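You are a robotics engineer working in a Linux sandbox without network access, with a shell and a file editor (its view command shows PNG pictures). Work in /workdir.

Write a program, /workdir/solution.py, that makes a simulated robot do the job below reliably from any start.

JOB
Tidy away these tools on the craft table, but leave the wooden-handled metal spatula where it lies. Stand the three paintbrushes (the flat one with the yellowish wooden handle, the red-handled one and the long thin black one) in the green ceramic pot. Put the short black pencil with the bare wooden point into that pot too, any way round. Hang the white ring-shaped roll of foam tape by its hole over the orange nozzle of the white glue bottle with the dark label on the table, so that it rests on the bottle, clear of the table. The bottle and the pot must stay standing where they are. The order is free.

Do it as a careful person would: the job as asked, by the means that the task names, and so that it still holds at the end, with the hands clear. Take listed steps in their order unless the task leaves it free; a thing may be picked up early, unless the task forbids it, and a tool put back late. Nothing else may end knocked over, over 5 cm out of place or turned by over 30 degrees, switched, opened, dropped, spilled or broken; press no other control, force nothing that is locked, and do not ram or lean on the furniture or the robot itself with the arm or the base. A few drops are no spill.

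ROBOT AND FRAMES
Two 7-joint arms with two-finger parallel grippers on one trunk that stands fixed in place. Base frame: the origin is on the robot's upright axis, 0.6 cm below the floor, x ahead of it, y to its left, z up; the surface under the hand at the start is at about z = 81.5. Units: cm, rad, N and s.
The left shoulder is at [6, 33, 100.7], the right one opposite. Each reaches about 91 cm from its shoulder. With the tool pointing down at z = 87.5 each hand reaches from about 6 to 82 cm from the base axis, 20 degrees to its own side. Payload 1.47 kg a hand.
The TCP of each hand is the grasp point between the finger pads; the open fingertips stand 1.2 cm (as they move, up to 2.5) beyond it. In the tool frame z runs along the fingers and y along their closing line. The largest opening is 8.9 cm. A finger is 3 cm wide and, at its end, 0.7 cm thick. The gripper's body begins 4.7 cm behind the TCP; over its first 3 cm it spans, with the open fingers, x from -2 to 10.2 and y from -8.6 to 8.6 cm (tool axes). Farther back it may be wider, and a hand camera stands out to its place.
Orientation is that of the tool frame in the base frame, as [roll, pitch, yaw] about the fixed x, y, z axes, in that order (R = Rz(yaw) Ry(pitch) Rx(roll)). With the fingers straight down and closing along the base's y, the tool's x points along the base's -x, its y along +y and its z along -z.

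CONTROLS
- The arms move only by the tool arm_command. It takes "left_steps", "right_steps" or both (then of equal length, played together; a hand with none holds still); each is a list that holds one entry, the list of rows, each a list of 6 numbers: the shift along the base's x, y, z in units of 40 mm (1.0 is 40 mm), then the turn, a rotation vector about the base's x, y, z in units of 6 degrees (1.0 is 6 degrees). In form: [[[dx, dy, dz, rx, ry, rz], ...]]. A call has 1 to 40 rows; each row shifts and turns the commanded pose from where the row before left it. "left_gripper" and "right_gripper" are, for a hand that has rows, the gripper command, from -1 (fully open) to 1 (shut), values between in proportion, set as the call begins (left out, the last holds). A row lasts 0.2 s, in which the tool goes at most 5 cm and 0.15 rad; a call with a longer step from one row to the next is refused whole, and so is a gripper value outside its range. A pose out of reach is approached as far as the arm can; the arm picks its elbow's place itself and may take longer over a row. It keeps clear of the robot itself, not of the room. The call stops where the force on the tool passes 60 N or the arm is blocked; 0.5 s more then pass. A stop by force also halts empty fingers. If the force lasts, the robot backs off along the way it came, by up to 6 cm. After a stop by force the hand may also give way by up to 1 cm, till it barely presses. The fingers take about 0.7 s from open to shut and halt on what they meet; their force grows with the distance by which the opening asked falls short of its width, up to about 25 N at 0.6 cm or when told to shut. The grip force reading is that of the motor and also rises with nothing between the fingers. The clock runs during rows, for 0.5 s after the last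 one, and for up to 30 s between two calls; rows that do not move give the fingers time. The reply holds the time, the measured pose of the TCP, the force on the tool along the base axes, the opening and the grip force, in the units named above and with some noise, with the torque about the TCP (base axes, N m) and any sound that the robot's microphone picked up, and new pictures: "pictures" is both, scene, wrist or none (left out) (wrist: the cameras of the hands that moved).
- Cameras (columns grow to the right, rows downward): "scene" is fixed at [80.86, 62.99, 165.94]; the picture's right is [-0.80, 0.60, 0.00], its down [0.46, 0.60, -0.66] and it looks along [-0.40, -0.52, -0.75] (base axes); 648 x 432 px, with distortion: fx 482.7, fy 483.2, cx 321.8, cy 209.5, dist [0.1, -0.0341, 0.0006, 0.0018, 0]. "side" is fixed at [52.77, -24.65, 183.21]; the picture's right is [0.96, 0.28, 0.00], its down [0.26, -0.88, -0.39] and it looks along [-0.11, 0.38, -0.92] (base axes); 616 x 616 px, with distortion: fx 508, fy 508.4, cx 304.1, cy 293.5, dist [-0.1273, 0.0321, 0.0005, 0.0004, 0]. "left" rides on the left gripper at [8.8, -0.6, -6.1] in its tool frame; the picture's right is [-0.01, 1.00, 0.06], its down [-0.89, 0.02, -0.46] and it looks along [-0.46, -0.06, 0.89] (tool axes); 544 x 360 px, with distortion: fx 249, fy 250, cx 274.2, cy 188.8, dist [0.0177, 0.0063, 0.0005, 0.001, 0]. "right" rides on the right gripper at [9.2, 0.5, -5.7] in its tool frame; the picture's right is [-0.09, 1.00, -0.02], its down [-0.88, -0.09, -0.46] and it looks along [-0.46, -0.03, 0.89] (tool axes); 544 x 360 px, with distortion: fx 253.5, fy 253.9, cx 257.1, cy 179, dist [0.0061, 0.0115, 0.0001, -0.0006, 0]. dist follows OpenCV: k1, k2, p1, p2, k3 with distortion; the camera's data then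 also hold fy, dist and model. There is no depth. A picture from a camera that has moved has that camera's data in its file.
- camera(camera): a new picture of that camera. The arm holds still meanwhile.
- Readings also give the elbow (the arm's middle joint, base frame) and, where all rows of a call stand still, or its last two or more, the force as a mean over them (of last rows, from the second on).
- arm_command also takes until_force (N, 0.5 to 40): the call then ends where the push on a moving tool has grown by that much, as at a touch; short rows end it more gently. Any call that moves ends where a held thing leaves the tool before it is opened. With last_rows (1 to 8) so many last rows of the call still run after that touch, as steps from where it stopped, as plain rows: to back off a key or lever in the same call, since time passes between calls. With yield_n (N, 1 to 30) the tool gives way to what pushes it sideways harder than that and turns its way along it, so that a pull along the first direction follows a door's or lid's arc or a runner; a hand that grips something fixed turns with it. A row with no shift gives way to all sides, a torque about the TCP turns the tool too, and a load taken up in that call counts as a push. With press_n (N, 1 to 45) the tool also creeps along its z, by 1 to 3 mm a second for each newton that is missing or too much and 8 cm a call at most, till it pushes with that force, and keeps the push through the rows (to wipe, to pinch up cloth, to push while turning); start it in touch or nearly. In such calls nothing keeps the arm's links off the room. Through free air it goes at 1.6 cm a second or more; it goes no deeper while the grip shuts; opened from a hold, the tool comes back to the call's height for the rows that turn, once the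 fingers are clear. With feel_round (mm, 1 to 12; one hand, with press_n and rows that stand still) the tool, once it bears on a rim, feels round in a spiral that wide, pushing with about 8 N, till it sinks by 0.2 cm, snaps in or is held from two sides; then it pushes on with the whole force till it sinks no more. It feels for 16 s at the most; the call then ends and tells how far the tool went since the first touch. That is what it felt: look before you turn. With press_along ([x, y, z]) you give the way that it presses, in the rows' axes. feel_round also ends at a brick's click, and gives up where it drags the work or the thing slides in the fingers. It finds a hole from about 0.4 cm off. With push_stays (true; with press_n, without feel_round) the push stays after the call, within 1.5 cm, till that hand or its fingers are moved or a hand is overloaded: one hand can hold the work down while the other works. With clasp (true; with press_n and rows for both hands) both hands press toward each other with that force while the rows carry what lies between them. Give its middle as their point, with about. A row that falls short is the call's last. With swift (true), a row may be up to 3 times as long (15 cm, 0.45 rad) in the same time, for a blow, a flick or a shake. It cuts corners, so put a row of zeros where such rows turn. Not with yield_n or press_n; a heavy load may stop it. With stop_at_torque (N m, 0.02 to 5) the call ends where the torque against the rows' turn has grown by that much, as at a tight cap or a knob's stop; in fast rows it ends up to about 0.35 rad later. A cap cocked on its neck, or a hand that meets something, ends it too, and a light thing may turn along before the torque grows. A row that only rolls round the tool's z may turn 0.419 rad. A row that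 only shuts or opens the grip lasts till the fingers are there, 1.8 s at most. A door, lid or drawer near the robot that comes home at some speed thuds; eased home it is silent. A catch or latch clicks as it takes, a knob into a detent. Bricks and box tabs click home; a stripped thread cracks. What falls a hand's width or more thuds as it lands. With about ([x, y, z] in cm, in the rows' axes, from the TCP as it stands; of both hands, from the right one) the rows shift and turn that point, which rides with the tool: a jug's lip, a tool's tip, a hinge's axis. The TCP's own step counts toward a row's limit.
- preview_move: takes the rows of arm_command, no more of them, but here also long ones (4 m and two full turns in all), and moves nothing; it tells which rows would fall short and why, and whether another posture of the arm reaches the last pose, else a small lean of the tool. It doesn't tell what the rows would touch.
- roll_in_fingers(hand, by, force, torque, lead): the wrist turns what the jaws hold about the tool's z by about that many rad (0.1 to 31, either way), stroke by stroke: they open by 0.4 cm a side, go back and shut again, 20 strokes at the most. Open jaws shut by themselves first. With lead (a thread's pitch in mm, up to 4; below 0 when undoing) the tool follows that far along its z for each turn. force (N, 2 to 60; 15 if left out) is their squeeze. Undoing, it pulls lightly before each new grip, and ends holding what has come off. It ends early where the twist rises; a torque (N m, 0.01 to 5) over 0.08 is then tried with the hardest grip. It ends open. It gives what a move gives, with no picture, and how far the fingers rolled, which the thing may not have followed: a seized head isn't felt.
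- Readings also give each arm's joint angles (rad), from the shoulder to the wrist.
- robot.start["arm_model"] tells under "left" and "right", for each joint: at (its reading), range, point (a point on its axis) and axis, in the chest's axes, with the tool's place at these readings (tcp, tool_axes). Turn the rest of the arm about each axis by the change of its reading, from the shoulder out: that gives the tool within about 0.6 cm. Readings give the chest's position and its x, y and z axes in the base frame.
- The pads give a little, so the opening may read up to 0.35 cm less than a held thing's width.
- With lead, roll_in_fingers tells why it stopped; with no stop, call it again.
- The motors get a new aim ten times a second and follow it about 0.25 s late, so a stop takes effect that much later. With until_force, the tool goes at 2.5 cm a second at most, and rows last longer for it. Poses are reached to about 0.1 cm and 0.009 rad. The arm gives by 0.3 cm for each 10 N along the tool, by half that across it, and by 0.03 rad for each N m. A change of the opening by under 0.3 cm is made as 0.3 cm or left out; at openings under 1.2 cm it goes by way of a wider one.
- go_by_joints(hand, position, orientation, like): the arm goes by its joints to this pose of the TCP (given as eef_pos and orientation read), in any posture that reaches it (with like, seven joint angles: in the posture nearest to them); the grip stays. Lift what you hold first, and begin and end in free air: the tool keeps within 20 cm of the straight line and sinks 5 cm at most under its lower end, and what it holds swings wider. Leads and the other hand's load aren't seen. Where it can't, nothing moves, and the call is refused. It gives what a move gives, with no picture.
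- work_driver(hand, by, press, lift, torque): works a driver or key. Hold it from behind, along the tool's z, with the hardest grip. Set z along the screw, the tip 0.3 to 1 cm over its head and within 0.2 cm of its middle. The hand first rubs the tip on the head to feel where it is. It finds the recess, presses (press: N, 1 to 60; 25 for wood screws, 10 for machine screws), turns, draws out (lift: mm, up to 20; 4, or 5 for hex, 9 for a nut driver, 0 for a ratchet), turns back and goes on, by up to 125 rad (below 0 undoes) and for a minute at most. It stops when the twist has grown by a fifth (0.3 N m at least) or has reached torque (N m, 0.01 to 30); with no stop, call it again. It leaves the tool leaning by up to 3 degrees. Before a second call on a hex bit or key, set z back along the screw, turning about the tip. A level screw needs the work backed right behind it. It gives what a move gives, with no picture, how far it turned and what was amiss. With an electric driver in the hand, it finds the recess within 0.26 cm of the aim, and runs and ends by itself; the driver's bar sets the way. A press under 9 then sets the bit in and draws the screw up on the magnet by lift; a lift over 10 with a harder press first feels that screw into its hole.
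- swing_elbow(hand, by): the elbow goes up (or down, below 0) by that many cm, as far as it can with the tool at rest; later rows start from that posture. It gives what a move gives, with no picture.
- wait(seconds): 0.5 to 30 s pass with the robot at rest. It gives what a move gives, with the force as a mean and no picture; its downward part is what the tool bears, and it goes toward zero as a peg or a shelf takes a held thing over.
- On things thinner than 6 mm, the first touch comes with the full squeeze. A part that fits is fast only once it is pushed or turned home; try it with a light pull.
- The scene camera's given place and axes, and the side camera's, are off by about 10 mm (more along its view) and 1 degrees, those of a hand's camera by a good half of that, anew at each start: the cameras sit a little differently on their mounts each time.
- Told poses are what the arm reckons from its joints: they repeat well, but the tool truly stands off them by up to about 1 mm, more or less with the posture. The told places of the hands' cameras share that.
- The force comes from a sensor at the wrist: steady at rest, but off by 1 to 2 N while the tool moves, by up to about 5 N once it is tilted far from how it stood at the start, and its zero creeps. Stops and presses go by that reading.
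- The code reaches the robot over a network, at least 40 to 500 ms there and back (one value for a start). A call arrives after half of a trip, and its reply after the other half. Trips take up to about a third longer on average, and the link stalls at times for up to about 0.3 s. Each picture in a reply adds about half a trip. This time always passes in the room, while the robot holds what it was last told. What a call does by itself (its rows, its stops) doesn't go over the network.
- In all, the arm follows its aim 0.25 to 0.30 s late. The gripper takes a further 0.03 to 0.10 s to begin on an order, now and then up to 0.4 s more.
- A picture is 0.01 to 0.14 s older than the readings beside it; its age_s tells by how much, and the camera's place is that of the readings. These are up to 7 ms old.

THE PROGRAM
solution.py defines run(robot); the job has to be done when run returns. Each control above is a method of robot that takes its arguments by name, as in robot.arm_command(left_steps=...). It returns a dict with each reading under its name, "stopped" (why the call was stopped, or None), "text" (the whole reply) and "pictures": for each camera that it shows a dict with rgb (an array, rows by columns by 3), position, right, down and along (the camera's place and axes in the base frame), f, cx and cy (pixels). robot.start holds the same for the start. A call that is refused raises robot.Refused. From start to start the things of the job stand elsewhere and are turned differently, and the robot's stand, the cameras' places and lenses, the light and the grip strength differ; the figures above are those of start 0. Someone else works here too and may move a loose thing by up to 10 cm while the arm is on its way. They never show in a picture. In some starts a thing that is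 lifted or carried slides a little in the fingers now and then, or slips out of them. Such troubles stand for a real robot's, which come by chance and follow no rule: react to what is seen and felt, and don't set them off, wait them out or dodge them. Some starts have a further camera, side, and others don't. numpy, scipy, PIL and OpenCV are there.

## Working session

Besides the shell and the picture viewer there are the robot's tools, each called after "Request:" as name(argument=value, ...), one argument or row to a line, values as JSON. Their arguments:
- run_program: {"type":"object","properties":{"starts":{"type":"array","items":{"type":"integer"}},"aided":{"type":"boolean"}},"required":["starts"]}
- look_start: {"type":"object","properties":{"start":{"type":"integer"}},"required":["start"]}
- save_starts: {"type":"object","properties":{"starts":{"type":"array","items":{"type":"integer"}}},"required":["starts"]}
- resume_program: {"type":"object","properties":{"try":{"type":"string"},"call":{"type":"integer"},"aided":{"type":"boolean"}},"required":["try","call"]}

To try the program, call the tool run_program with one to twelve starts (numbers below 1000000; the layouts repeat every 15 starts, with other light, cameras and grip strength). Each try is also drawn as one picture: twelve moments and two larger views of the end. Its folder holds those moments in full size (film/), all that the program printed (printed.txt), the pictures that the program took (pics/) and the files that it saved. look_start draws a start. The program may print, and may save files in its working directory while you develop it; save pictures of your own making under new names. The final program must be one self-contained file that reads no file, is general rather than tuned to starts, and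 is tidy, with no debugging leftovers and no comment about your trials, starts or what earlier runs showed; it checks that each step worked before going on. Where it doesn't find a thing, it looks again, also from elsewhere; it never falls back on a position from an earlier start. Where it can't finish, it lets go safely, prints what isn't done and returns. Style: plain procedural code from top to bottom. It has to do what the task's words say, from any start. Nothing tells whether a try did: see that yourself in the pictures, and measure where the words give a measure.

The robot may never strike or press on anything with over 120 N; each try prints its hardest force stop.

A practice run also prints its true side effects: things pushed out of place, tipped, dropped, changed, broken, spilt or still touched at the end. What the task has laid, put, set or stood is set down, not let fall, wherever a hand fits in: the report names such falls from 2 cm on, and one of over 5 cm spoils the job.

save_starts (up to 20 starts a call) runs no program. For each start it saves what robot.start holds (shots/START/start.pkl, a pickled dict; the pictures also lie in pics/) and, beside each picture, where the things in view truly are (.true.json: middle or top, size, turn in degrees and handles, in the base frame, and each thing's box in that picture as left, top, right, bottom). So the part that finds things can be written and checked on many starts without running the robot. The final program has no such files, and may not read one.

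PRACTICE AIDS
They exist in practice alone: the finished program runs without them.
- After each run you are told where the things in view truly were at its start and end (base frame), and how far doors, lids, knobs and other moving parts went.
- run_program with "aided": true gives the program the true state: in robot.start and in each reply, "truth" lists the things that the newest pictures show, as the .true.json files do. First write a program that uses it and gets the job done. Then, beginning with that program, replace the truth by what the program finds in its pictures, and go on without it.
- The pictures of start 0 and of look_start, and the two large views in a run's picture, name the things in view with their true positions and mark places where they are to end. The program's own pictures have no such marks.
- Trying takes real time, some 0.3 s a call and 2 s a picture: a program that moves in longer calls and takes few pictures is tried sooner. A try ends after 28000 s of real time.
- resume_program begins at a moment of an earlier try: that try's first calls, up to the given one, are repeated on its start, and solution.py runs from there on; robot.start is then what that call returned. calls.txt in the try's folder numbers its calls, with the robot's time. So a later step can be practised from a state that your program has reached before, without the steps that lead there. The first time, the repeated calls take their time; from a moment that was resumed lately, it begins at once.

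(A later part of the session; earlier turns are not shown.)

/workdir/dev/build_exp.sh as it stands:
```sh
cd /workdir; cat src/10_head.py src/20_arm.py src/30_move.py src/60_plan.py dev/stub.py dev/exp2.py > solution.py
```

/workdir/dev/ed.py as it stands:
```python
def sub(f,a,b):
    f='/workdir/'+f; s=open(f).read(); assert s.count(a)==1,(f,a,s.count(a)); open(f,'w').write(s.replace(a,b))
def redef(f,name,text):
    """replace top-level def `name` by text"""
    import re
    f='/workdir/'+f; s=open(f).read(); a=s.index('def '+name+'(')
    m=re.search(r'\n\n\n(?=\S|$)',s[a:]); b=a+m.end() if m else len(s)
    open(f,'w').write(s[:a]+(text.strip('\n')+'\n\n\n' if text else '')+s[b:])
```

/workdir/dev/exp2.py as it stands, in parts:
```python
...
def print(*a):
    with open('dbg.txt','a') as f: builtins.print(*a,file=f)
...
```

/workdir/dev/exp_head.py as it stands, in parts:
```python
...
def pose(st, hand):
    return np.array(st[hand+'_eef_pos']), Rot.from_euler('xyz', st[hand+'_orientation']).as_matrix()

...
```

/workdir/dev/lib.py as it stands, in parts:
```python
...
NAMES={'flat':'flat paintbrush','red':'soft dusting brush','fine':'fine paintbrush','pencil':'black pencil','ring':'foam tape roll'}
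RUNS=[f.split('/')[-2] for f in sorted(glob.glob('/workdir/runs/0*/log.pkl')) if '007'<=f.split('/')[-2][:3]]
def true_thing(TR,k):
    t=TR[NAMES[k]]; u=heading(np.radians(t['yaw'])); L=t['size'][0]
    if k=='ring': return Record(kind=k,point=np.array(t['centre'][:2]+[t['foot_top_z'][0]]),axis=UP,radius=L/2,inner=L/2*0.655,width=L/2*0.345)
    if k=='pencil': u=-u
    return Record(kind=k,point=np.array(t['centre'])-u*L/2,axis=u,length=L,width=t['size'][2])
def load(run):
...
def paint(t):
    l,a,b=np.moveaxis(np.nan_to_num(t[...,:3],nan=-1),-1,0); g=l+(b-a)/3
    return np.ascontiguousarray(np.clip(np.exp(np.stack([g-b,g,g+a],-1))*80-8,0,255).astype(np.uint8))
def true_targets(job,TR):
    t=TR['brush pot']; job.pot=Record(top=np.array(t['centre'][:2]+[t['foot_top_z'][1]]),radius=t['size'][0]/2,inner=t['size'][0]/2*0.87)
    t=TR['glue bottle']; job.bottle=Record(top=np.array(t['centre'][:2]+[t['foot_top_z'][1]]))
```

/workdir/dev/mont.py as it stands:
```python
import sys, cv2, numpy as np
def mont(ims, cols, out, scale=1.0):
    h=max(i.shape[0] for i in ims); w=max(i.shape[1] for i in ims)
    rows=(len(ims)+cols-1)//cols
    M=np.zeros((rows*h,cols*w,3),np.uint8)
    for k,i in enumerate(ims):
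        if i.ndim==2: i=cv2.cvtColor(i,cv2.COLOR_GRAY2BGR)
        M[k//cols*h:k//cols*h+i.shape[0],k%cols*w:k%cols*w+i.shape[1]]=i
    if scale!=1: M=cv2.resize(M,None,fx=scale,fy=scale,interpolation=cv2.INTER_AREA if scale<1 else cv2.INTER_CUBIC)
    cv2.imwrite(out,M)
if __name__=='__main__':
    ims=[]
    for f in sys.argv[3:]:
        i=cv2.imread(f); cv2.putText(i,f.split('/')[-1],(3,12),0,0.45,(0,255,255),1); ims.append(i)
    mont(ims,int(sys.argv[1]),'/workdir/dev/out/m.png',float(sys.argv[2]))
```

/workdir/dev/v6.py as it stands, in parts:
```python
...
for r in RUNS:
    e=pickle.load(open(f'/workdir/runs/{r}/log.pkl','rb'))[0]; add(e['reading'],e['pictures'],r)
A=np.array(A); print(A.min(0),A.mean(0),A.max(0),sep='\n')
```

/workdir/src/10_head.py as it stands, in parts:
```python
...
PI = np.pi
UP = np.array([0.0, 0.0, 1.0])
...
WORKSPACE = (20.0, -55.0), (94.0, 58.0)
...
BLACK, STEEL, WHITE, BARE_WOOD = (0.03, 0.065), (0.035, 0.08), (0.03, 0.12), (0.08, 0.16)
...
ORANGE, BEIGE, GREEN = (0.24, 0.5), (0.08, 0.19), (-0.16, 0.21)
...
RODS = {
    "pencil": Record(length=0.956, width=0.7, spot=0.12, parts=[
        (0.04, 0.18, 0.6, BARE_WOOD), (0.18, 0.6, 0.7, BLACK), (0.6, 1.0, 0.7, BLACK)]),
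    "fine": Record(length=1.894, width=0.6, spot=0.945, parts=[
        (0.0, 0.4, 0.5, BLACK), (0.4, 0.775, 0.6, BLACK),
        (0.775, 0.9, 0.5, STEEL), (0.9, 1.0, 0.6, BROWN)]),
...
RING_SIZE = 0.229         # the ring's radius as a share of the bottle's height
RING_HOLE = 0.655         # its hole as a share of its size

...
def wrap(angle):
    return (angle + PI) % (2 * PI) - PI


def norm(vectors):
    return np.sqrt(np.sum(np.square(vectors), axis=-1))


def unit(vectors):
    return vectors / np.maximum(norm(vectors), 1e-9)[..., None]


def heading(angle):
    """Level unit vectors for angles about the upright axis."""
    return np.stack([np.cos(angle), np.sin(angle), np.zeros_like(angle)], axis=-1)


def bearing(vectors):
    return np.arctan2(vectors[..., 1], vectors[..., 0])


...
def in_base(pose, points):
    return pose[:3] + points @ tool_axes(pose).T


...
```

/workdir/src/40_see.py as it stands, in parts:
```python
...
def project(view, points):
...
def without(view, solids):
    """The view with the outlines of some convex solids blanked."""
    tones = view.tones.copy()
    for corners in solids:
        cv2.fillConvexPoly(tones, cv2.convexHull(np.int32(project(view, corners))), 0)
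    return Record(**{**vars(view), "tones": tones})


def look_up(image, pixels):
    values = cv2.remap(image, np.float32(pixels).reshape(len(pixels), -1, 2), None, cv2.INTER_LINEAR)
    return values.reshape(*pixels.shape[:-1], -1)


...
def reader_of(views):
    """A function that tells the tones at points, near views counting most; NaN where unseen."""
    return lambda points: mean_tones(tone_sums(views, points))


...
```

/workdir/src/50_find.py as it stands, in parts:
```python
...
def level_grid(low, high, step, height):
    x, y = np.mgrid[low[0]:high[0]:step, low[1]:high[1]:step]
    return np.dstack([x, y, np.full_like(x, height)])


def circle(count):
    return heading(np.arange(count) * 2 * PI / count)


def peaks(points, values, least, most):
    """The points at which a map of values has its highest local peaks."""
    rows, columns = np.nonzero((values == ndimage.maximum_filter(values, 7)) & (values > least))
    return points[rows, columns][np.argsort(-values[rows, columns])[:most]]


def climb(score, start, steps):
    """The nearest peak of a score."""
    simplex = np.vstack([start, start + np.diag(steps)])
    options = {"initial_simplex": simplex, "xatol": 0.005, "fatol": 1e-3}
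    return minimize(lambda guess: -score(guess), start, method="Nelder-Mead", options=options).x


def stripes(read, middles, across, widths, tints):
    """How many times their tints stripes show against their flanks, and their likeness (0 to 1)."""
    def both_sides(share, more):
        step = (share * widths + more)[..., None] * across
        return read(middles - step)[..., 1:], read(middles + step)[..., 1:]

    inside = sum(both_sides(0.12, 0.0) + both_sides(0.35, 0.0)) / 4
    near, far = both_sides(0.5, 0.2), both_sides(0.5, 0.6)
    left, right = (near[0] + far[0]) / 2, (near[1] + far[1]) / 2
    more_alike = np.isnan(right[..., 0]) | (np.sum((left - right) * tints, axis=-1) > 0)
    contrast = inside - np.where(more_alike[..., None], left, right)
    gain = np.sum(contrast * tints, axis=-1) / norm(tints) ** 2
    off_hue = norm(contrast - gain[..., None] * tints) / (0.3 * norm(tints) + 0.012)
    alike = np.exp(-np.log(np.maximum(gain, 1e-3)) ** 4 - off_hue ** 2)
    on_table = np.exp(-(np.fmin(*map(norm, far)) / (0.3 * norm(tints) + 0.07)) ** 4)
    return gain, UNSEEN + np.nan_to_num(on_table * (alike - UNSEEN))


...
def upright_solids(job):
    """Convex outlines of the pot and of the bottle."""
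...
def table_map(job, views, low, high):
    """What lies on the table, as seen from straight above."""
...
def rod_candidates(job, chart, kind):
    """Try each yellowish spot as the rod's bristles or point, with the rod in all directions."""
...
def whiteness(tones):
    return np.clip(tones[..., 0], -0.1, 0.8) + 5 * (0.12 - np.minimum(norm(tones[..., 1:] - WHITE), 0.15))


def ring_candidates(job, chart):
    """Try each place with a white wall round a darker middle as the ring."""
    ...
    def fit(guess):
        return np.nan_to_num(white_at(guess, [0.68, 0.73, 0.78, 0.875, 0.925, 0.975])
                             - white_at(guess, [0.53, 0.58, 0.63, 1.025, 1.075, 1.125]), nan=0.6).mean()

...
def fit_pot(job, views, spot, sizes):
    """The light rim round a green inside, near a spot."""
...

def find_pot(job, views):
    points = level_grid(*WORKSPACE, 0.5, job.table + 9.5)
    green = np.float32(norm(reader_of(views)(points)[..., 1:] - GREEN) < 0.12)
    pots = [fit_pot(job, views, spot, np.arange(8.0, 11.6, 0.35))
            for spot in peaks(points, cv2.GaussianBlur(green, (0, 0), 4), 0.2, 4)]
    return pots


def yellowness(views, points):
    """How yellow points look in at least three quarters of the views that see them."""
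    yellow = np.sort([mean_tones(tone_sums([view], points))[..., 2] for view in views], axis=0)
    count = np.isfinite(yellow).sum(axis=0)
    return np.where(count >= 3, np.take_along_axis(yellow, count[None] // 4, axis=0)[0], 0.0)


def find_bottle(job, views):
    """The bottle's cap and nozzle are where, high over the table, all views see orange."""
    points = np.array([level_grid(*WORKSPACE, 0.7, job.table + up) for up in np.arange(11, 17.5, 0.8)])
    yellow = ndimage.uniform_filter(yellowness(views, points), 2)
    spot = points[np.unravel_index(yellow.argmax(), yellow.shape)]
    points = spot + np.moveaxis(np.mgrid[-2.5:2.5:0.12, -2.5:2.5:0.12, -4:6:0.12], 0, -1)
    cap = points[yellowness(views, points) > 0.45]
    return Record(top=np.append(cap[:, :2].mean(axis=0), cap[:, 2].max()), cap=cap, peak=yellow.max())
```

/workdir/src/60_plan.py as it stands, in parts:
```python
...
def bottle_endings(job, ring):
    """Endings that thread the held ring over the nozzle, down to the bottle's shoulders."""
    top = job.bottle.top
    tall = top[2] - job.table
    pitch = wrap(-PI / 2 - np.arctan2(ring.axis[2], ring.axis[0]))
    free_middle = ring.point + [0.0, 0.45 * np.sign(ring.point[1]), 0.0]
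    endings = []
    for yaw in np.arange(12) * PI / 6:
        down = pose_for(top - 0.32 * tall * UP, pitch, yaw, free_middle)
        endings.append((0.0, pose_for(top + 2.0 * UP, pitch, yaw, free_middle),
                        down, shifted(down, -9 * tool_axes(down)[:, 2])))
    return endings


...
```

```bash
cd /workdir/dev && python - <<'E'
from ed import *
sub('src/50_find.py','count[None] // 4','count[None] // 5')
sub('src/50_find.py','at least three quarters','at least four fifths')
redef('src/50_find.py','find_bottle','''
def find_bottle(job, views):
    """The bottle's cap and nozzle are where, high over the table, the views agree on orange."""
    points = np.array([level_grid(*WORKSPACE, 0.7, job.table + up) for up in np.arange(11, 17.5, 0.8)])
    yellow = ndimage.uniform_filter(yellowness(views, points), 2)
    spot = points[np.unravel_index(yellow.argmax(), yellow.shape)]
    points = spot + np.moveaxis(np.mgrid[-2.5:2.5:0.125, -2.5:2.5:0.125, -4:6:0.125], 0, -1)
    cap = points[yellowness(views, points) > 0.45]
    if not 6.0 < len(cap) * 0.125 ** 3 < 70.0:
        return None
    middle = cap.mean(axis=0)
    return Record(top=np.append(middle[:2], job.table + (middle[2] - job.table) / CAP_LEVEL))
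''')
redef('src/50_find.py','find_pot','''
def find_pot(job, views):
    points = level_grid(*WORKSPACE, 0.5, job.table + 9.5)
    green = np.float32(norm(reader_of(views)(points)[..., 1:] - GREEN) < 0.12)
    spots = peaks(points, cv2.GaussianBlur(green, (0, 0), 4), 0.2, 4)
    return likeliest([fit_pot(job, views, spot, np.arange(8.0, 11.6, 0.35)) for spot in spots], 0.45)
''')
sub('src/50_find.py','''def stripes(''','''def likeliest(things, least):
    return max((thing for thing in things if thing.likeness > least),
               key=lambda thing: thing.likeness, default=None)


def stripes(''')
sub('src/10_head.py','''RING_HOLE =''','''CAP_LEVEL = 0.815         # the middle of the bottle's orange part as a share of its height
RING_HOLE =''')
E
cat > v8.py <<'E'
from lib import *
mid=lambda t:t.point+t.axis*getattr(t,'length',0)/2
for r in RUNS:
    if len(sys.argv)>1 and not any(r.endswith(a) for a in sys.argv[1:]): continue
    job,views=load(r); out=[r[-6:]]; done=set()
    for v in views:
        if 'hover' not in v.tag: continue
        k=v.tag.split()[0]
        if k in done: continue
        done.add(k); T=v.truth; true_targets(job,T); t=true_thing(T,k)
        chart=table_map(job,[v],mid(t)-18,mid(t)+18)
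        F=sorted(ring_candidates(job,chart) if k=='ring' else rod_candidates(job,chart,k),key=lambda f:-f.likeness)
        if not F: out.append(f'| {k} none'); continue
        f=F[0]; d=mid(f)-mid(t); X,Y=heading(v.pose[5]),heading(v.pose[5]+PI/2)
        out.append(f'| {k[:3]} {f.likeness:.2f} {d@X:+.2f} {d@Y:+.2f} '+(f'r{f.radius-t.radius:+.2f}' if k=='ring' else f'{np.degrees(wrap(bearing(f.axis)-bearing(t.axis))):+.0f}'))
        if f.likeness<0.7: cv2.imwrite(f'out/hov_{r}_{k}.png',np.hstack([cv2.resize(paint(chart.tones),(360,360)),v.rgb[...,::-1]]))
    print(*out,flush=True)
E
rm -f out/hov_*; python v8.py; python mont.py 2 0.7 $(ls out/hov_* | head -10)
```

```text
start0 | pen 0.69 +0.04 -0.08 -0 | fin 0.74 -0.08 -0.10 -0 | fla 0.77 +0.22 -0.07 +0
tart10 | pen 0.77 -0.02 +0.02 -0 | fin 0.71 +0.04 -0.06 +0 | fla 0.39 -1.01 +0.04 +0 | red 0.92 -0.11 -0.05 -0
start4 | fla 0.90 -0.04 -0.01 -0 | red 0.88 -0.15 -0.04 -0
start6 | pen 0.92 -0.09 -0.06 +0 | fin 0.87 -0.09 +0.05 +0 | fla 0.83 +0.13 +0.02 -0 | red 0.95 -0.45 -0.04 -0
start7 | pen 0.82 +0.05 -0.04 +2 | fin 0.89 +0.03 -0.04 -0 | fla 0.85 +0.05 +0.04 -0 | red 0.86 +0.04 -0.03 -0
start8 | pen 0.80 -0.39 +0.09 -1 | fla 0.89 +0.01 -0.16 +0 | red 0.63 -0.11 +0.02 +0
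start9 | pen 0.93 -0.08 +0.04 -0 | fla 0.86 +0.25 -0.07 -0 | red 0.54 +0.04 +0.04 +0
art101 | rin 0.85 -0.12 -0.06 r+0.13 | pen 0.79 -0.29 -0.04 -0 | fin 0.61 -0.17 +0.06 +0 | fla 0.66 -0.07 -0.04 -0 | red 0.75 -0.27 +0.01 -1
art102 | rin 0.86 -0.15 +0.06 r+0.09 | pen 0.86 +0.08 +0.10 -0 | fin 0.79 +0.10 -0.07 -0 | fla 0.91 +0.01 +0.17 -0 | red 0.84 +0.03 -0.05 +0
art103 | rin 0.85 -0.03 +0.04 r+0.11 | pen 0.60 -0.02 -0.09 +0 | fin 0.69 +0.05 -0.06 -0 | fla 0.94 -0.06 +0.01 +0 | red 0.82 -0.07 +0.01 +0
art104 | rin 0.85 -0.09 -0.13 r+0.07 | pen 0.92 +0.18 -0.06 +0 | fin 0.80 +0.22 -0.04 +0 | fla 0.80 +0.19 +0.01 +0 | red 0.66 -0.02 -0.00 +0
art105 | rin 0.90 -0.12 +0.09 r+0.10 | pen 0.86 -0.03 -0.05 -0 | fin 0.80 +0.00 -0.04 -0 | fla 0.84 +0.12 -0.06 +0 | red 0.35 -1.30 +0.01 +1
art106 | rin 0.89 -0.14 +0.12 r+0.15 | pen 0.78 -0.05 -0.07 -1 | fin 0.88 +0.11 -0.06 +0 | fla 0.65 +0.10 -0.06 +0 | red 0.86 -0.07 +0.05 +0
art107 | rin 0.84 +0.04 +0.05 r+0.05 | pen 0.91 +0.08 -0.08 +0 | fin 0.90 +0.28 -0.09 -0 | fla 0.82 +0.17 +0.02 +0 | red 0.82 +0.04 -0.13 +0
art108 | rin 0.85 +0.02 +0.08 r+0.12 | pen 0.72 -0.09 -0.05 -0 | fin 0.81 +0.15 -0.01 +1 | fla 0.70 -0.20 -0.07 -0 | red 0.82 -0.06 +0.12 +0
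art109 | rin 0.85 -0.03 +0.05 r+0.07 | pen 0.85 -0.04 +0.05 -0 | fin 0.86 -0.01 -0.02 -0 | fla 0.78 +0.10 -0.04 -0 | red 0.84 -0.03 -0.02 -0
art110 | rin 0.85 -0.05 -0.18 r+0.11 | pen 0.83 -0.03 -0.03 -1 | fin 0.62 -0.06 -0.15 +0 | fla 0.83 -0.02 +0.00 -0 | red 0.88 -0.60 -0.03 -0
art102 | rin 0.81 -0.13 -0.07 r+0.09 | pen 0.89 +0.04 +0.10 -0 | fin 0.87 +0.07 -0.09 +0 | fla 0.94 -0.03 +0.12 -0 | red 0.88 +0.05 -0.02 +0
art111 | rin 0.78 -0.12 -0.02 r+0.07 | pen 0.92 -0.03 -0.07 +0 | fin 0.90 +0.01 -0.08 +0 | fla 0.93 +0.01 -0.12 -0 | red 0.84 +0.11 -0.04 -0
art112 | rin 0.82 -0.15 -0.16 r+0.07 | pen 0.93 +0.03 +0.05 +2 | fin 0.78 -0.10 -0.05 -0 | fla 0.91 -0.09 +0.04 -0 | red 0.93 -0.17 -0.06 -0
art113 | rin 0.82 -0.19 +0.04 r+0.13 | pen 0.75 +0.02 +0.01 -1 | fin 0.89 -0.10 -0.07 +0 | fla 0.95 -0.18 +0.07 +0 | red 0.59 -0.11 +0.04 +0
art114 | rin 0.82 -0.16 -0.13 r+0.16 | pen 0.95 -0.04 +0.04 -0 | fin 0.94 +0.02 -0.04 +1 | fla 0.72 +0.02 +0.02 -0 | red 0.83 -0.22 -0.03 +0
art115 | rin 0.83 -0.27 +0.05 r+0.11 | pen 0.91 -0.21 -0.00 +0 | fin 0.94 -0.15 -0.07 +0 | fla 0.91 +0.00 -0.01 +0 | red 0.67 -0.16 -0.08 -0
```

View /workdir/dev/out/m.png

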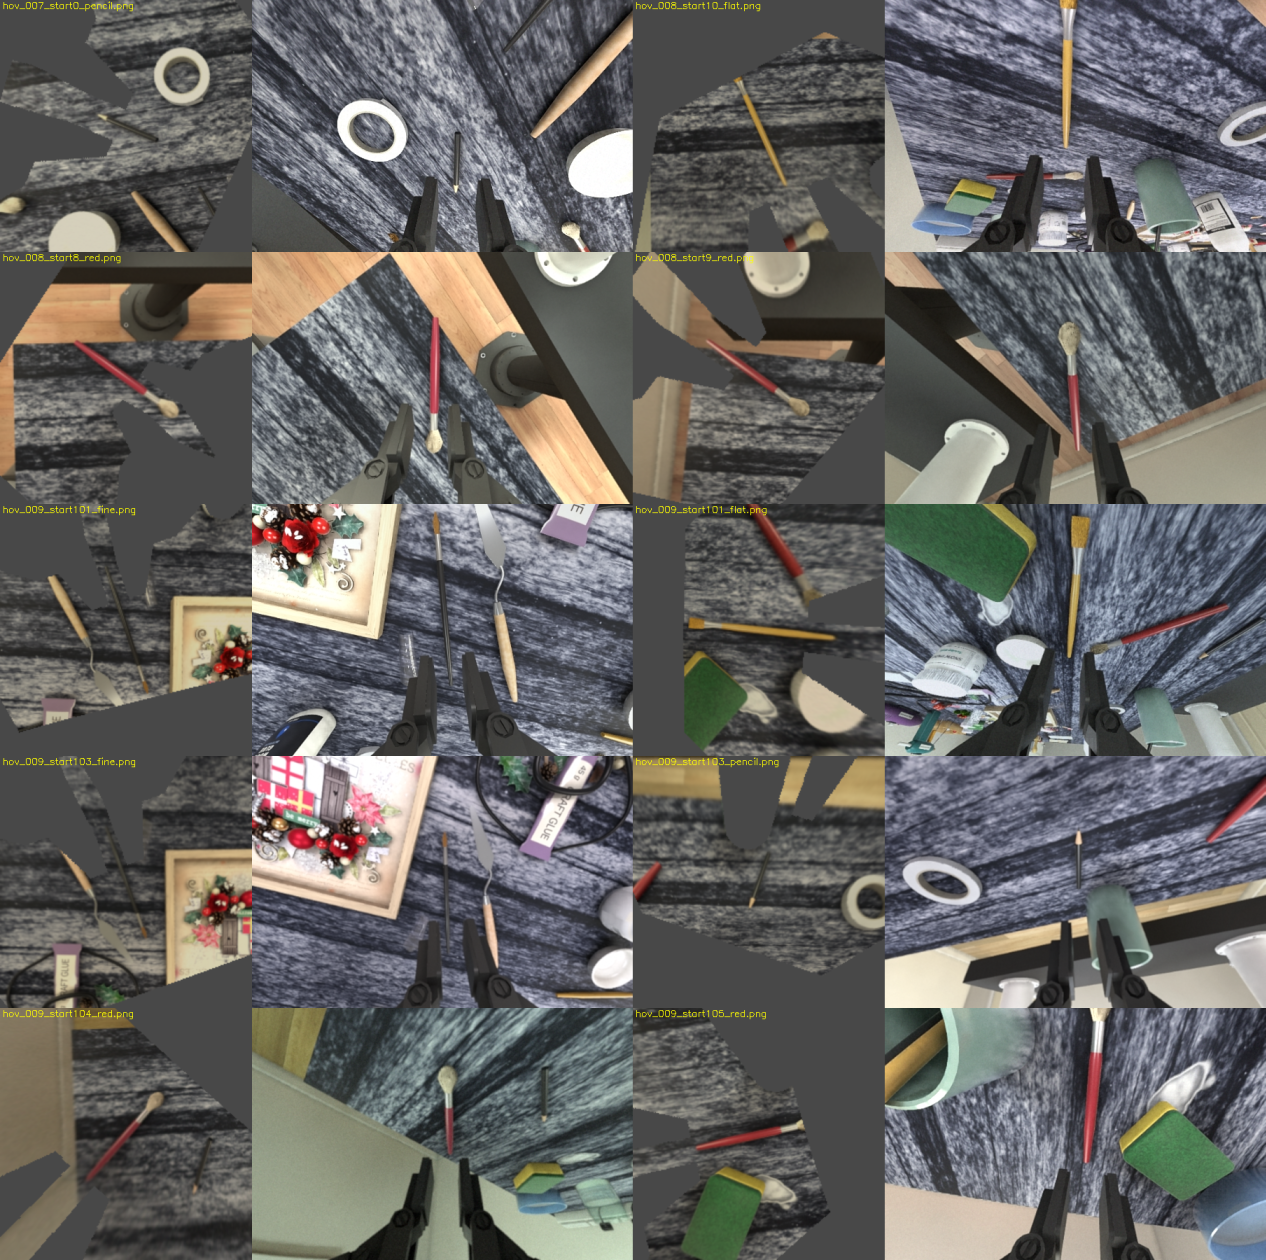

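```bash
cd /workdir/dev && python - <<'E'
from ed import *
sub('src/50_find.py','[0.68, 0.73, 0.78, 0.875, 0.925, 0.975]','[0.71, 0.76, 0.81, 0.89, 0.94, 0.99]')
sub('src/50_find.py','[0.53, 0.58, 0.63, 1.025, 1.075, 1.125]','[0.56, 0.61, 0.66, 1.04, 1.09, 1.14]')
open('/workdir/src/50_find.py','a').write('''def change_along(thing, before, after):
    """Over how many cm of a lying thing's line two views differ."""
    if thing.kind == "ring":
        across = circle(int(2 * PI * thing.radius / 0.3))
        line = thing.point + 0.6 * UP + (thing.radius - thing.width / 2) * across
    else:
        across = np.cross(UP, thing.axis)
        line = thing.point + 0.1 * UP + np.arange(-3.0, thing.length + 3.0, 0.25)[:, None] * thing.axis
    old, new = (stripes(reader_of([view]), line, across, np.array(thing.width), np.array(BLACK))[0]
                for view in (before, after))
    changed = np.abs(np.log(np.maximum(new, 0.3) / np.maximum(old, 0.3))) > 0.8
    return 0.25 * ndimage.binary_opening(changed, np.ones(3)).sum(), old, new


def ring_shows(view, middle, radius):
    """The share of a level ring that shows white, at the best place near a middle."""
    middles = middle + level_grid((-1.0, -1.0), (1.1, 1.1), 0.25, 0.0).reshape(-1, 1, 3)
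    wall, outside = (whiteness(reader_of([view])(middles + share * radius * circle(48)))
                     for share in (0.84, 1.35))
    seen = np.maximum(np.isfinite(wall).sum(axis=1), 20)
    return np.max(np.sum((wall > 0.3) & ~(outside > wall), axis=1) / seen)


def find_standing(job, views, rod):
    """The likeliest way in which a rod leans in the pot."""
    pot, parts = job.pot, RODS[rod.kind].parts
    along = rod.length * np.concatenate([np.linspace(*part[:2], 13)[1::2] for part in parts])
    widths, tints = (np.repeat([part[column] for part in parts], 6, axis=0) for column in (2, 3))
    lean_height = min(pot.top[2], job.table + 0.75 * rod.length)

    def supposed(guesses):
        feet = np.insert(guesses[:, :2], 2, job.table + 0.6, axis=1)
        return feet, unit(np.insert(guesses[:, 2:], 2, lean_height, axis=1) - feet)

    def likeness(guesses):
        feet, axes = supposed(guesses)
        line, shown = feet[:, None] + along[:, None] * axes[:, None], []
        for view in views:
            across = unit(np.cross(axes[:, None], line - view.place))
            left, *inside, right = (
                norm(reader_of([view])(line + step[:, None] * across)[..., 1:] - 1.35 * tints)
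                for step in (-widths / 2 - 0.3, -widths / 4, widths / 4, widths / 2 + 0.3))
            shown.append(np.tanh((np.fmin(left, right) - sum(inside) / 2) / norm(tints)))
        return np.nan_to_num(shown)[..., 6:].mean(axis=(0, 2))

    wall = (pot.inner - rod.width / 2) * circle(72)[:, :2]
    guesses = np.tile(pot.top[:2], 2) + [[*(foot * share), *top] for foot in wall[::3] for top in wall
                                         for share in (0.4, 0.95) if foot @ top < 0]
    guess = climb(lambda guess: likeness(guess[None])[0], guesses[likeness(guesses).argmax()], [0.2] * 4)
    (foot,), (axis,) = supposed(guess[None])
    return Record(**{**vars(rod), "point": foot, "axis": axis, "likeness": likeness(guess[None])[0]})


''')
E
cat > v9.py <<'E'
from lib import *
for r in RUNS:
    if len(sys.argv)>1 and not any(r.endswith(a) for a in sys.argv[1:]): continue
    job,views=load(r); out=[r[-6:]]
    L=pickle.load(open(f'/workdir/runs/{r}/log.pkl','rb'))
    for a,b,c in zip(views,views[1:],views[2:]):
        if 'hover' not in a.tag or 'down' not in b.tag: continue
        k=a.tag.split()[0]; t=true_thing(a.truth,k); t2=true_thing(b.truth,k)
        ch,old,new=change_along(t,a,b); m=norm(t.point-t2.point)
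        out.append(f'| {k[:3]} {ch:.1f}'+(f' MOVED {m:.1f}' if m>0.5 or 'shut' not in c.tag else ''))
        if len(sys.argv)>1 and ch>1: print(k,'\n',''.join('.' if np.isnan(x) else str(int(np.clip(x*4,0,9))) for x in old),'\n',''.join('.' if np.isnan(x) else str(int(np.clip(x*4,0,9))) for x in new))
    for v in views:
        T=v.truth
        if v.tag.startswith('ring after'):
            true_targets(job,T); tall=job.bottle.top[2]-job.table
            out.append(f'| on {ring_shows(v,job.bottle.top-0.35*tall*UP,0.229*tall):.2f}')
        if v.tag.startswith('ring lifted') or v.tag.startswith('ring over'):
            out.append(f'| held {max(ring_shows(v,in_base(v.pose,np.array([-1.15,s*3,1.8])),T["foam tape roll"]["size"][0]/2*0.9) for s in (-1,1)):.2f}')
    print(*out,flush=True)
E
python v9.py
cat > v10.py <<'E'
from lib import *
for r in RUNS:
    if r<'009' or len(sys.argv)>1 and not any(r.endswith(a) for a in sys.argv[1:]): continue
    job,views=load(r); out=[r[-6:]]
    for tag in ('pencil after','fine after','red after'):
        vs=[v for v in views if v.tag==tag][-2:]
        if not vs: continue
        T=vs[-1].truth; true_targets(job,T); out.append('||')
        for k in (RODS if tag=='fine after' else ['pencil','fine'] if tag[0]=='p' else ['fine','flat','red']):
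            t=T[NAMES[k]]; rod=true_thing(T,k); f=find_standing(job,vs,rod)
            inpot=t['centre'][2]>job.table+2 and norm((t['centre']-job.pot.top)[:2])<4
            out.append(f'{k[:2]} {f.likeness:.2f}'+(f' e{norm(f.point+f.axis*f.length/2-t["centre"]):.1f}' if inpot else ' OUT '))
    print(*out,flush=True)
E
python v10.py
```

```text
start0 | pen 0.0 MOVED 0.0 | fin 0.0 MOVED 0.0 | fla 0.0 MOVED 0.0
tart10 | pen 1.0 MOVED 0.0 | fin 0.0 MOVED 0.0 | fla 1.2 MOVED 0.0 | red 0.0 MOVED 0.0
start4 | fla 0.0 MOVED 0.0 | red 1.2 MOVED 0.0
start6 | pen 0.0 MOVED 0.0 | fin 0.0 MOVED 0.0 | fla 17.0 MOVED 7.0 | fla 0.0 MOVED 0.0 | red 0.0 MOVED 0.0
start7 | pen 0.0 MOVED 0.0 | fin 0.0 MOVED 0.0 | fla 0.0 MOVED 0.0 | red 0.0 MOVED 0.0
start8 | pen 0.0 MOVED 0.0 | fla 0.0 MOVED 0.0 | red 0.0 MOVED 0.0
start9 | pen 0.0 MOVED 0.0 | fla 0.0 MOVED 0.0 | red 0.8 MOVED 0.0
art101 | rin 1.8 | rin 3.5 | rin 5.8 | rin 4.2 | pen 0.0 | fin 0.0 | fin 0.0 | fla 1.2 | red 1.0 | red 0.0 | red 1.8
art102 | rin 0.0 | pen 0.0 | fin 0.0 | fla 0.0 | red 3.0 | held 0.60 | held 0.36 | on 0.52
art103 | rin 1.0 | rin 5.5 | rin 1.0 | pen 1.5 | pen 1.5 | fin 0.0 | fla 0.0 | red 1.0 | held 0.71 | held 0.50 | on 0.52
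art104 | rin 0.0 | rin 0.8 | rin 0.0 | rin 0.0 | pen 0.0 | fin 0.0 | fla 0.0 | red 0.8
art105 | rin 10.0 MOVED 6.7 | rin 0.0 | rin 2.8 | rin 1.0 | pen 0.0 | pen 0.0 | fin 0.0 | fla 8.5 | red 0.0 | red 9.5
art106 | rin 1.2 | rin 0.0 | pen 0.0 | fin 0.0 | fin 0.0 | fla 4.8 | red 0.0 | held 0.55 | held 0.48 | on 0.58
art107 | rin 0.0 | rin 0.0 | pen 0.0 | fin 0.0 | fla 9.2 MOVED 1.9 | fla 6.8 | red 0.0 | held 0.50 | held 0.80 | on 0.52
art108 | rin 2.2 | rin 0.0 | rin 0.0 | rin 2.8 | pen 0.0 | fin 0.0 | fin 3.8 | fla 8.5 | red 1.0
art109 | rin 3.8 | pen 0.0 | pen 8.0 MOVED 6.4 | pen 0.0 | fin 0.0 | fla 1.0 | red 1.2 | held 0.56 | held 0.67 | on 0.62
art110 | rin 1.2 | rin 2.0 | rin 0.8 | rin 3.0 | pen 0.0 | fin 0.0 | fin 0.0 | fla 0.0 | red 0.0
art102 | rin 0.0 | pen 0.0 | fin 0.0 | fla 0.0 | red 0.0 | held 1.00 | held 1.00 | on 1.00
art111 | rin 1.8 | pen 0.0 | fin 0.0 | fla 0.0 | red 0.0 | held 1.00 | held 1.00 | on 1.00
art112 | rin 0.8 | pen 0.0 | fin 0.0 | fla 0.0 | red 0.0 | held 0.96 | held 0.92 | on 1.00
art113 | rin 5.0 MOVED 3.6 | rin 3.8 | pen 0.0 | fin 0.0 | fla 0.0 | red 1.2 | held 1.00 | held 1.00 | on 1.00
art114 | rin 3.2 | pen 0.0 | fin 0.0 | fla 0.0 | red 0.0 | held 0.96 | held 0.91 | on 1.00
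art115 | rin 2.5 | pen 0.0 | fin 0.0 | fla 0.0 | red 0.0 | held 1.00 | held 1.00 | on 1.00
art101 || pe 0.17 OUT  fi 0.11 OUT  || pe 0.67 OUT  fi 0.38 e1.0 fl 0.17 OUT  re 0.24 OUT  || fi 0.57 e0.1 fl 0.41 e0.1 re 0.51 e0.4
art102 || pe 0.20 OUT  fi 0.12 OUT  || fi 0.42 e1.2 fl 0.56 e0.2 re 0.47 e0.2
art103 || pe 0.09 OUT  fi 0.06 OUT  || fi 0.12 OUT  fl 0.41 e0.2 re 0.58 e0.2
art104 || pe 0.15 OUT  fi 0.11 OUT  || pe 0.17 OUT  fi 0.36 e0.2 fl 0.07 OUT  re 0.19 OUT  || fi 0.14 e1.8 fl 0.53 e0.2 re 0.53 e0.4
art105 || pe 0.17 OUT  fi 0.09 OUT  || pe 0.10 OUT  fi 0.59 e0.4 fl 0.27 OUT  re 0.20 OUT  || fi 0.49 e0.2 fl 0.61 e0.1 re 0.66 e0.1
art106 || pe 0.10 OUT  fi 0.10 OUT  || pe 0.69 OUT  fi 0.55 e0.8 fl 0.25 OUT  re 0.23 OUT  || fi 0.62 e0.7 fl 0.60 e0.1 re 0.62 e0.4
art107 || pe 0.06 OUT  fi 0.16 OUT  || fi 0.21 e0.3 fl 0.66 e0.3 re 0.64 e0.8
art108 || pe 0.21 e1.2 fi 0.14 OUT  || pe 0.23 e1.6 fi 0.49 e0.4 fl 0.10 OUT  re 0.13 OUT  || fi 0.15 e0.3 fl 0.44 e0.6 re 0.37 e0.2
art109 || pe 0.12 OUT  fi 0.14 OUT  || fi 0.16 OUT  fl 0.63 e0.4 re 0.51 e1.0
art110 || pe 0.23 OUT  fi 0.26 OUT  || pe 0.70 OUT  fi 0.44 e0.8 fl 0.18 OUT  re 0.16 OUT  || fi 0.64 e0.2 fl 0.41 e0.2 re 0.55 e0.2
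art102 || pe 0.16 e1.6 fi 0.10 OUT  || pe 0.37 e1.3 fi 0.49 e0.8 fl 0.19 OUT  re 0.26 OUT  || fi 0.19 e1.0 fl 0.64 e0.2 re 0.61 e0.3
art111 || pe 0.15 e0.7 fi 0.19 OUT  || pe 0.41 e1.5 fi 0.38 e0.9 fl 0.11 OUT  re 0.12 OUT  || fi 0.16 e0.7 fl 0.66 e0.2 re 0.43 e0.4
art112 || pe 0.15 e1.8 fi 0.27 OUT  || pe 0.52 e1.7 fi 0.53 e0.8 fl 0.21 OUT  re 0.18 OUT  || fi 0.42 e0.9 fl 0.57 e0.2 re 0.65 e0.2
art113 || pe 0.10 e0.7 fi 0.06 OUT  || pe 0.44 e1.9 fi 0.57 e1.0 fl 0.27 OUT  re 0.21 OUT  || fi 0.61 e0.3 fl 0.65 e0.1 re 0.65 e0.2
art114 || pe 0.88 e2.8 fi 0.10 OUT  || pe 0.63 e2.3 fi 0.51 e0.3 fl 0.13 OUT  re 0.24 OUT  || fi 0.54 e0.2 fl 0.37 e0.5 re 0.31 e3.1
art115 || pe 0.16 e1.6 fi 0.06 OUT  || pe 0.35 e1.5 fi 0.44 e0.6 fl 0.13 OUT  re 0.32 OUT  || fi 0.25 e0.6 fl 0.70 e0.2 re 0.63 e0.2
```

```bash
cd /workdir/dev && python v9.py 009_start105 009_start108 010_start113 009_start107| cut -c1-150; cat > v11.py <<'E'
from lib import *
ims=[]
for r in ['010_start102','010_start111','010_start114','009_start104']:
    job,views=load(r)
    for v in views:
        if v.tag in('pencil after','fine after','red after'):
            true_targets(job,v.truth); u=project(v,job.pot.top).astype(int); h=30 if v.tag[0]=='p' else 75
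            ims.append(cv2.resize(cv2.getRectSubPix(v.rgb[...,::-1].copy(),(2*h,2*h),(float(u[0]),float(u[1]-(h-30)/2))),(260,260),interpolation=cv2.INTER_CUBIC))
mont(ims,5,'out/m.png')
E
python v11.py
```

```text
ring 
 1111122233222334333333333333333332222223.............4433454555444443333332112111 
 000000000000000010010000000000000000006...................00000000000000000000000
ring 
 11121223223223443333333333334332223222222222222.............434555454444444432111 
 45554543454455556445443222200000111100001111101000...............4233344555655544
flat 
 12111112248999999999999999999999999999999999999999999999999999999999999999665555556999999997000........ 
 000001122345566666555555555555677777889999999999.......................9964667766599999999930000000....
red 
 00000000000000000000000000000000000000000000000000026899999744443345699976664234569000000000010 
 00000001122323333333444554454554554454544444445........................986546444569300000000021
art105 | rin 10.0 MOVED 6.7 | rin 0.0 | rin 2.8 | rin 1.0 | pen 0.0 | pen 0.0 | fin 0.0 | fla 8.5 | red 0.0 | red 9.5
flat 
 00000000000299999999999999999999999999999999999999999999999999999999965555559999999920000000000 
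 000000000000000000000000000000000000000000000000..0.............0..............................
flat 
 00000000002578999999999999999999999999999999999999999999999999999998444556699999999900000000000 
 000000000002334444444555445555677777888889999999988888999999999...73334555999999999900000000000
art107 | rin 0.0 | rin 0.0 | pen 0.0 | fin 0.0 | fla 9.2 MOVED 1.9 | fla 6.8 | red 0.0 | held 0.50 | held 0.80 | on 0.52
ring 
 5555666666665556556555444444333222333...............222333444444444454555555455444345 
 65666766656566666432322100100010122231111....................655755785666677555444455
ring 
 5344444444555666444455455444344443333...............222223332223333333444443344556545 
 44465565655677666554222221111101111000110....................765647756876443444555655
fine 
 00000000000000000000000222121111111111222221121101100001122222231123212224564455549999999702200000.... 
 .........................333345445444445666432......................44114446644545799999990220........
flat 
 000000000146899999999999999999999999999999999999999999999999999999999999999996555656569999999............. 
 00000001122334444455554445444445555566676788899999.......................9996555666449999999999000........
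art108 | rin 2.2 | rin 0.0 | rin 0.0 | rin 2.8 | pen 0.0 | fin 0.0 | fin 3.8 | fla 8.5 | red 1.0
ring 
 11111112232111101111245355....................5545555445654454442233433221221100111 
 220120100000000000000000...........................30003111100000000000310...411021
ring 
 423344333334444322223443455....................553444332344442332333333333222112223 
 000013133313200010000111...........................56555445311032206433333....55551
red 
 0000000000000000000001599999999999999999999999999999999999996667777878998663211368910000000.... 
 0000000000000011111111111225799898888888..........................66799987651134479600000000001
art113 | rin 5.0 MOVED 3.6 | rin 3.8 | pen 0.0 | fin 0.0 | fla 0.0 | red 1.2 | held 1.00 | held 1.00 | on 1.00
```

View /workdir/dev/out/m.png

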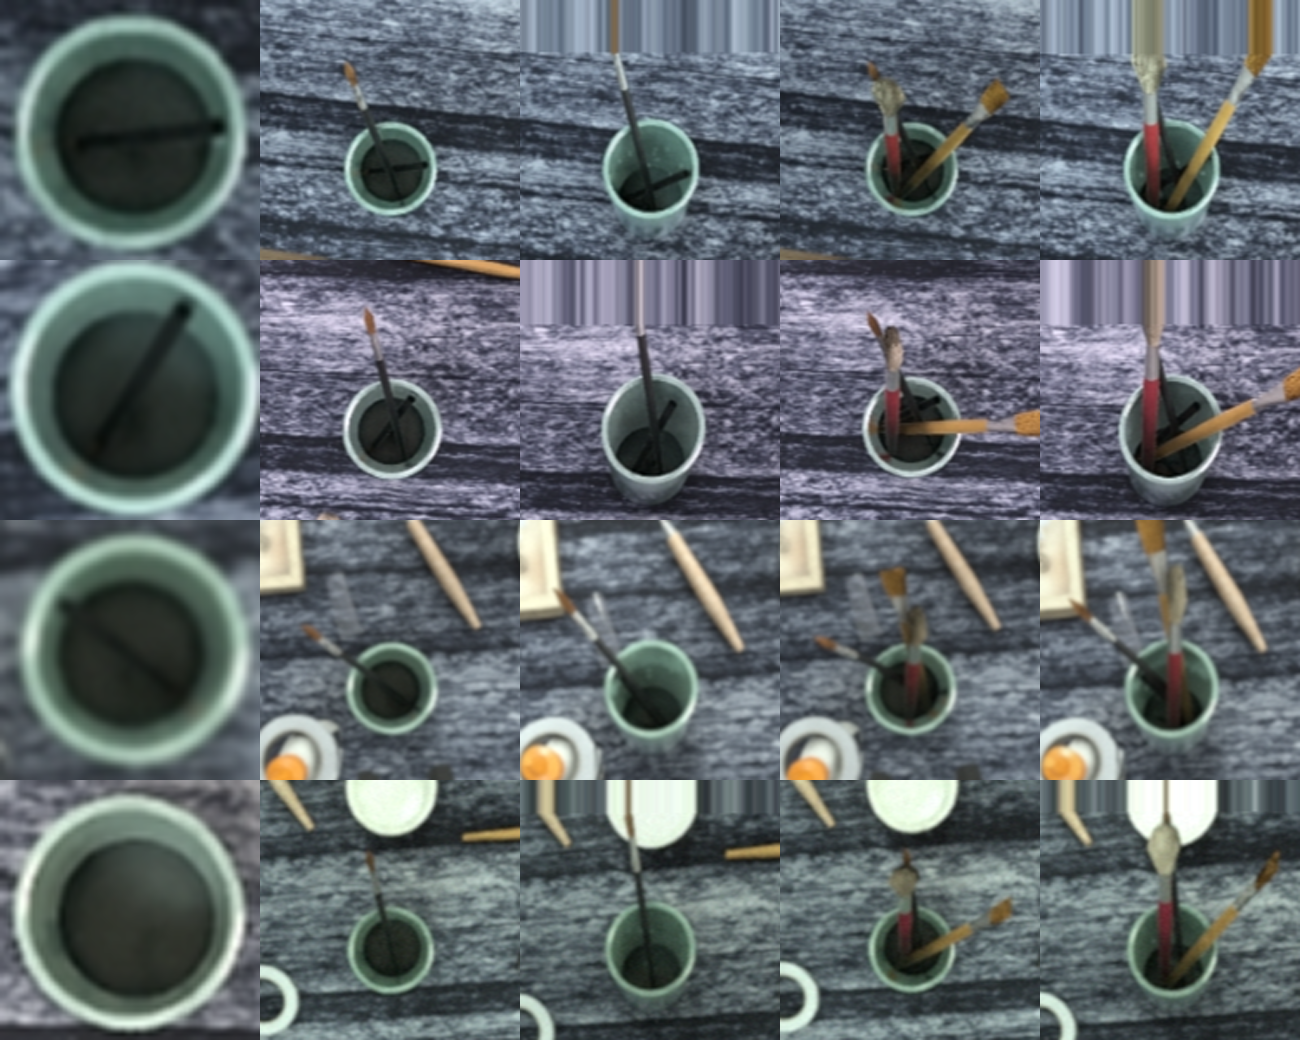

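```bash
cd /workdir/dev && python - <<'E'
from ed import *
redef('src/50_find.py','change_along','''
def change_along(rod, before, after):
    """Over how many cm of a lying rod's line two views differ, where the second is steep enough."""
    line = rod.point + 0.1 * UP + np.arange(-3.0, rod.length + 3.0, 0.25)[:, None] * rod.axis
    old, new = (stripes(reader_of([view]), line, np.cross(UP, rod.axis), np.array(rod.width),
                        np.array(BLACK))[0] for view in (before, after))
    changed = np.abs(np.log(np.maximum(new, 0.3) / np.maximum(old, 0.3))) > 0.85
    steep = unit(after.place - line)[:, 2] > 0.48
    return 0.25 * ndimage.binary_opening(changed & steep, np.ones(4)).sum()
''')
redef('src/50_find.py','ring_shows','''
def ring_shows(view, middle, radius, play):
    """The share of a level ring that shows white, at the best place within some play."""
    middles = middle + play * level_grid((-1.0, -1.0), (1.1, 1.1), 0.25, 0.0).reshape(-1, 1, 3)
    wall, outside = (whiteness(reader_of([view])(middles + share * radius * circle(48)))
                     for share in (0.84, 1.35))
    seen = np.maximum(np.isfinite(wall).sum(axis=1), 20)
    return np.max(np.sum((wall > 0.3) & ~(outside > wall), axis=1) / seen)
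''')
sub('src/50_find.py','''            left, *inside, right = (
                norm(reader_of([view])(line + step[:, None] * across)[..., 1:] - 1.35 * tints)
                for step in (-widths / 2 - 0.3, -widths / 4, widths / 4, widths / 2 + 0.3))
''','''            left, *inside, right = (unlike(reader_of([view])(line + step[:, None] * across))
                                    for step in (-widths / 2 - 0.3, -widths / 4, widths / 4, widths / 2 + 0.3))
''')
sub('src/50_find.py','''    def likeness(guesses):
        feet, axes''','''    def unlike(tones):
        off_tint = norm(tones[..., 1:] - 1.35 * tints)
        return np.where((tints == BLACK).all(axis=1), 0.3 * off_tint + 0.15 * tones[..., 0], off_tint)

    def likeness(guesses):
        feet, axes''')
open('/workdir/src/50_find.py','a').write('''def map_clutter(job, views):
    """Distances from whatever else stands on the table, and from the border of its bare part."""
    step, solid = 0.5, []
    views = [without(view, upright_solids(job)) for view in views]
    for up in np.arange(1.0, 14.1, 1.0):
        points = level_grid(*WORKSPACE, step, job.table + up)
        sums = np.array([look_up(view.tones, project(view, points)) for view in views])
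        tones, seen = sums[..., :3] * np.float32([0.25, 1, 1]), sums[..., 3] > 0.99
        count = np.maximum(seen.sum(axis=0), 1)
        mean = np.sum(tones * seen[..., None], axis=0) / count[..., None]
        spread = np.sum(norm(tones - mean) * seen, axis=0) / count
        table_like = np.sum((norm(tones[..., 1:]) < 0.06) & (tones[..., 0] < 0.15) & seen, axis=0) / count
        solid.append((count >= 3) & (cv2.blur(table_like, (3, 3)) < 0.12) & (cv2.blur(spread, (3, 3)) < 0.085))
    return np.array(solid)


''')
sub('dev/v9.py',"ch,old,new=change_along(t,a,b);","ch=ring_shows(b,t.point+0.6*UP,t.radius,0.3) if k=='ring' else change_along(t,a,b);")
sub('dev/v9.py'," or 'shut' not in c.tag","")
sub('dev/v9.py',"0.229*tall)","0.229*tall,1)")
sub('dev/v9.py',"/2*0.9)","/2*0.9,0.6)")
E
python v9.py | sed 's/| [a-z]* 0.0 //g;s/| [a-z]* 0.0$//'; python v10.py | tail -12; cat > v12.py <<'E'
from lib import *
ims=[]
for r in ['010_start102','010_start114','009_start104']:
    job,views=load(r); true_targets(job,job.survey[-1].truth)
    S=map_clutter(job,job.survey); H=(S*np.arange(1,15)[:,None,None]).max(0)
    P=paint(reader_of(job.survey)(level_grid(*WORKSPACE,0.5,job.table)))
    ims+=[P,cv2.applyColorMap(np.uint8(H*18),cv2.COLORMAP_TURBO)]
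mont(ims,2,'out/m.png',2.5)
E
python v12.py
```

```text
start0 
tart10 | pen 1.0 
start4 
start6 | fla 13.8 MOVED 7.0 
start7 
start8 
start9 
art101 | rin 1.0 | rin 1.0 | rin 0.9 | rin 1.0 
art102 | rin 1.0 | held 0.48 | held 0.38 | on 0.52
art103 | rin 1.0 | rin 1.0 | rin 1.0 | held 0.75 | held 0.52 | on 0.52
art104 | rin 1.0 | rin 1.0 | rin 1.0 | rin 1.0 
art105 | rin 0.3 MOVED 6.7 | rin 1.0 | rin 1.0 | rin 1.0 
art106 | rin 1.0 | rin 1.0 | held 0.50 | held 0.50 | on 0.58
art107 | rin 1.0 | rin 1.0 | fla 9.2 MOVED 1.9 | fla 2.0 | held 0.50 | held 0.78 | on 0.52
art108 | rin 1.0 | rin 1.0 | rin 1.0 | rin 1.0 | fin 1.0 
art109 | rin 1.0 | pen 7.2 MOVED 6.4 | held 0.55 | held 0.59 | on 0.62
art110 | rin 1.0 | rin 1.0 | rin 1.0 | rin 1.0 
art102 | rin 1.0 | held 1.00 | held 0.97 | on 1.00
art111 | rin 1.0 | held 1.00 | held 1.00 | on 1.00
art112 | rin 1.0 | held 0.77 | held 0.77 | on 1.00
art113 | rin 0.4 MOVED 3.6 | rin 1.0 | held 1.00 | held 0.96 | on 1.00
art114 | rin 1.0 | held 0.92 | held 0.88 | on 1.00
art115 | rin 1.0 | held 0.94 | held 0.82 | on 1.00
art105 || pe 0.13 OUT  fi 0.08 OUT  || pe 0.08 OUT  fi 0.63 e0.1 fl 0.27 OUT  re 0.20 OUT  || fi 0.52 e0.2 fl 0.61 e0.1 re 0.66 e0.1
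art106 || pe 0.10 OUT  fi 0.09 OUT  || pe 0.63 OUT  fi 0.56 e0.8 fl 0.25 OUT  re 0.23 OUT  || fi 0.63 e0.7 fl 0.60 e0.1 re 0.62 e0.4
art107 || pe 0.04 OUT  fi 0.09 OUT  || fi 0.18 e0.5 fl 0.66 e0.3 re 0.64 e0.8
art108 || pe 0.57 e0.4 fi 0.12 OUT  || pe 0.58 e1.9 fi 0.51 e0.2 fl 0.10 OUT  re 0.13 OUT  || fi 0.29 e0.2 fl 0.44 e0.6 re 0.37 e0.2
art109 || pe 0.08 OUT  fi 0.11 OUT  || fi 0.08 OUT  fl 0.63 e0.4 re 0.51 e1.0
art110 || pe 0.08 OUT  fi 0.11 OUT  || pe 0.50 OUT  fi 0.56 e0.7 fl 0.18 OUT  re 0.16 OUT  || fi 0.72 e0.2 fl 0.41 e0.2 re 0.55 e0.2
art102 || pe 0.50 e0.4 fi 0.13 OUT  || pe 0.61 e1.6 fi 0.44 e0.8 fl 0.19 OUT  re 0.26 OUT  || fi 0.20 e1.3 fl 0.64 e0.2 re 0.61 e0.3
art111 || pe 0.95 e3.2 fi 0.15 OUT  || pe 0.33 e1.6 fi 0.47 e0.9 fl 0.11 OUT  re 0.12 OUT  || fi 0.20 e0.2 fl 0.66 e0.2 re 0.43 e0.4
art112 || pe 0.56 e1.5 fi 0.25 OUT  || pe 0.52 e2.0 fi 0.50 e0.8 fl 0.21 OUT  re 0.18 OUT  || fi 0.49 e0.2 fl 0.57 e0.2 re 0.65 e0.2
art113 || pe 0.43 e1.9 fi 0.11 OUT  || pe 0.52 e1.8 fi 0.65 e0.3 fl 0.27 OUT  re 0.21 OUT  || fi 0.68 e0.1 fl 0.65 e0.1 re 0.65 e0.2
art114 || pe 0.40 e0.3 fi 0.25 OUT  || pe 0.42 e1.7 fi 0.51 e0.2 fl 0.13 OUT  re 0.24 OUT  || fi 0.56 e0.2 fl 0.37 e0.5 re 0.31 e3.1
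art115 || pe 0.49 e1.0 fi 0.11 OUT  || pe 0.56 e1.7 fi 0.57 e0.2 fl 0.13 OUT  re 0.32 OUT  || fi 0.23 e0.8 fl 0.70 e0.2 re 0.63 e0.2
```

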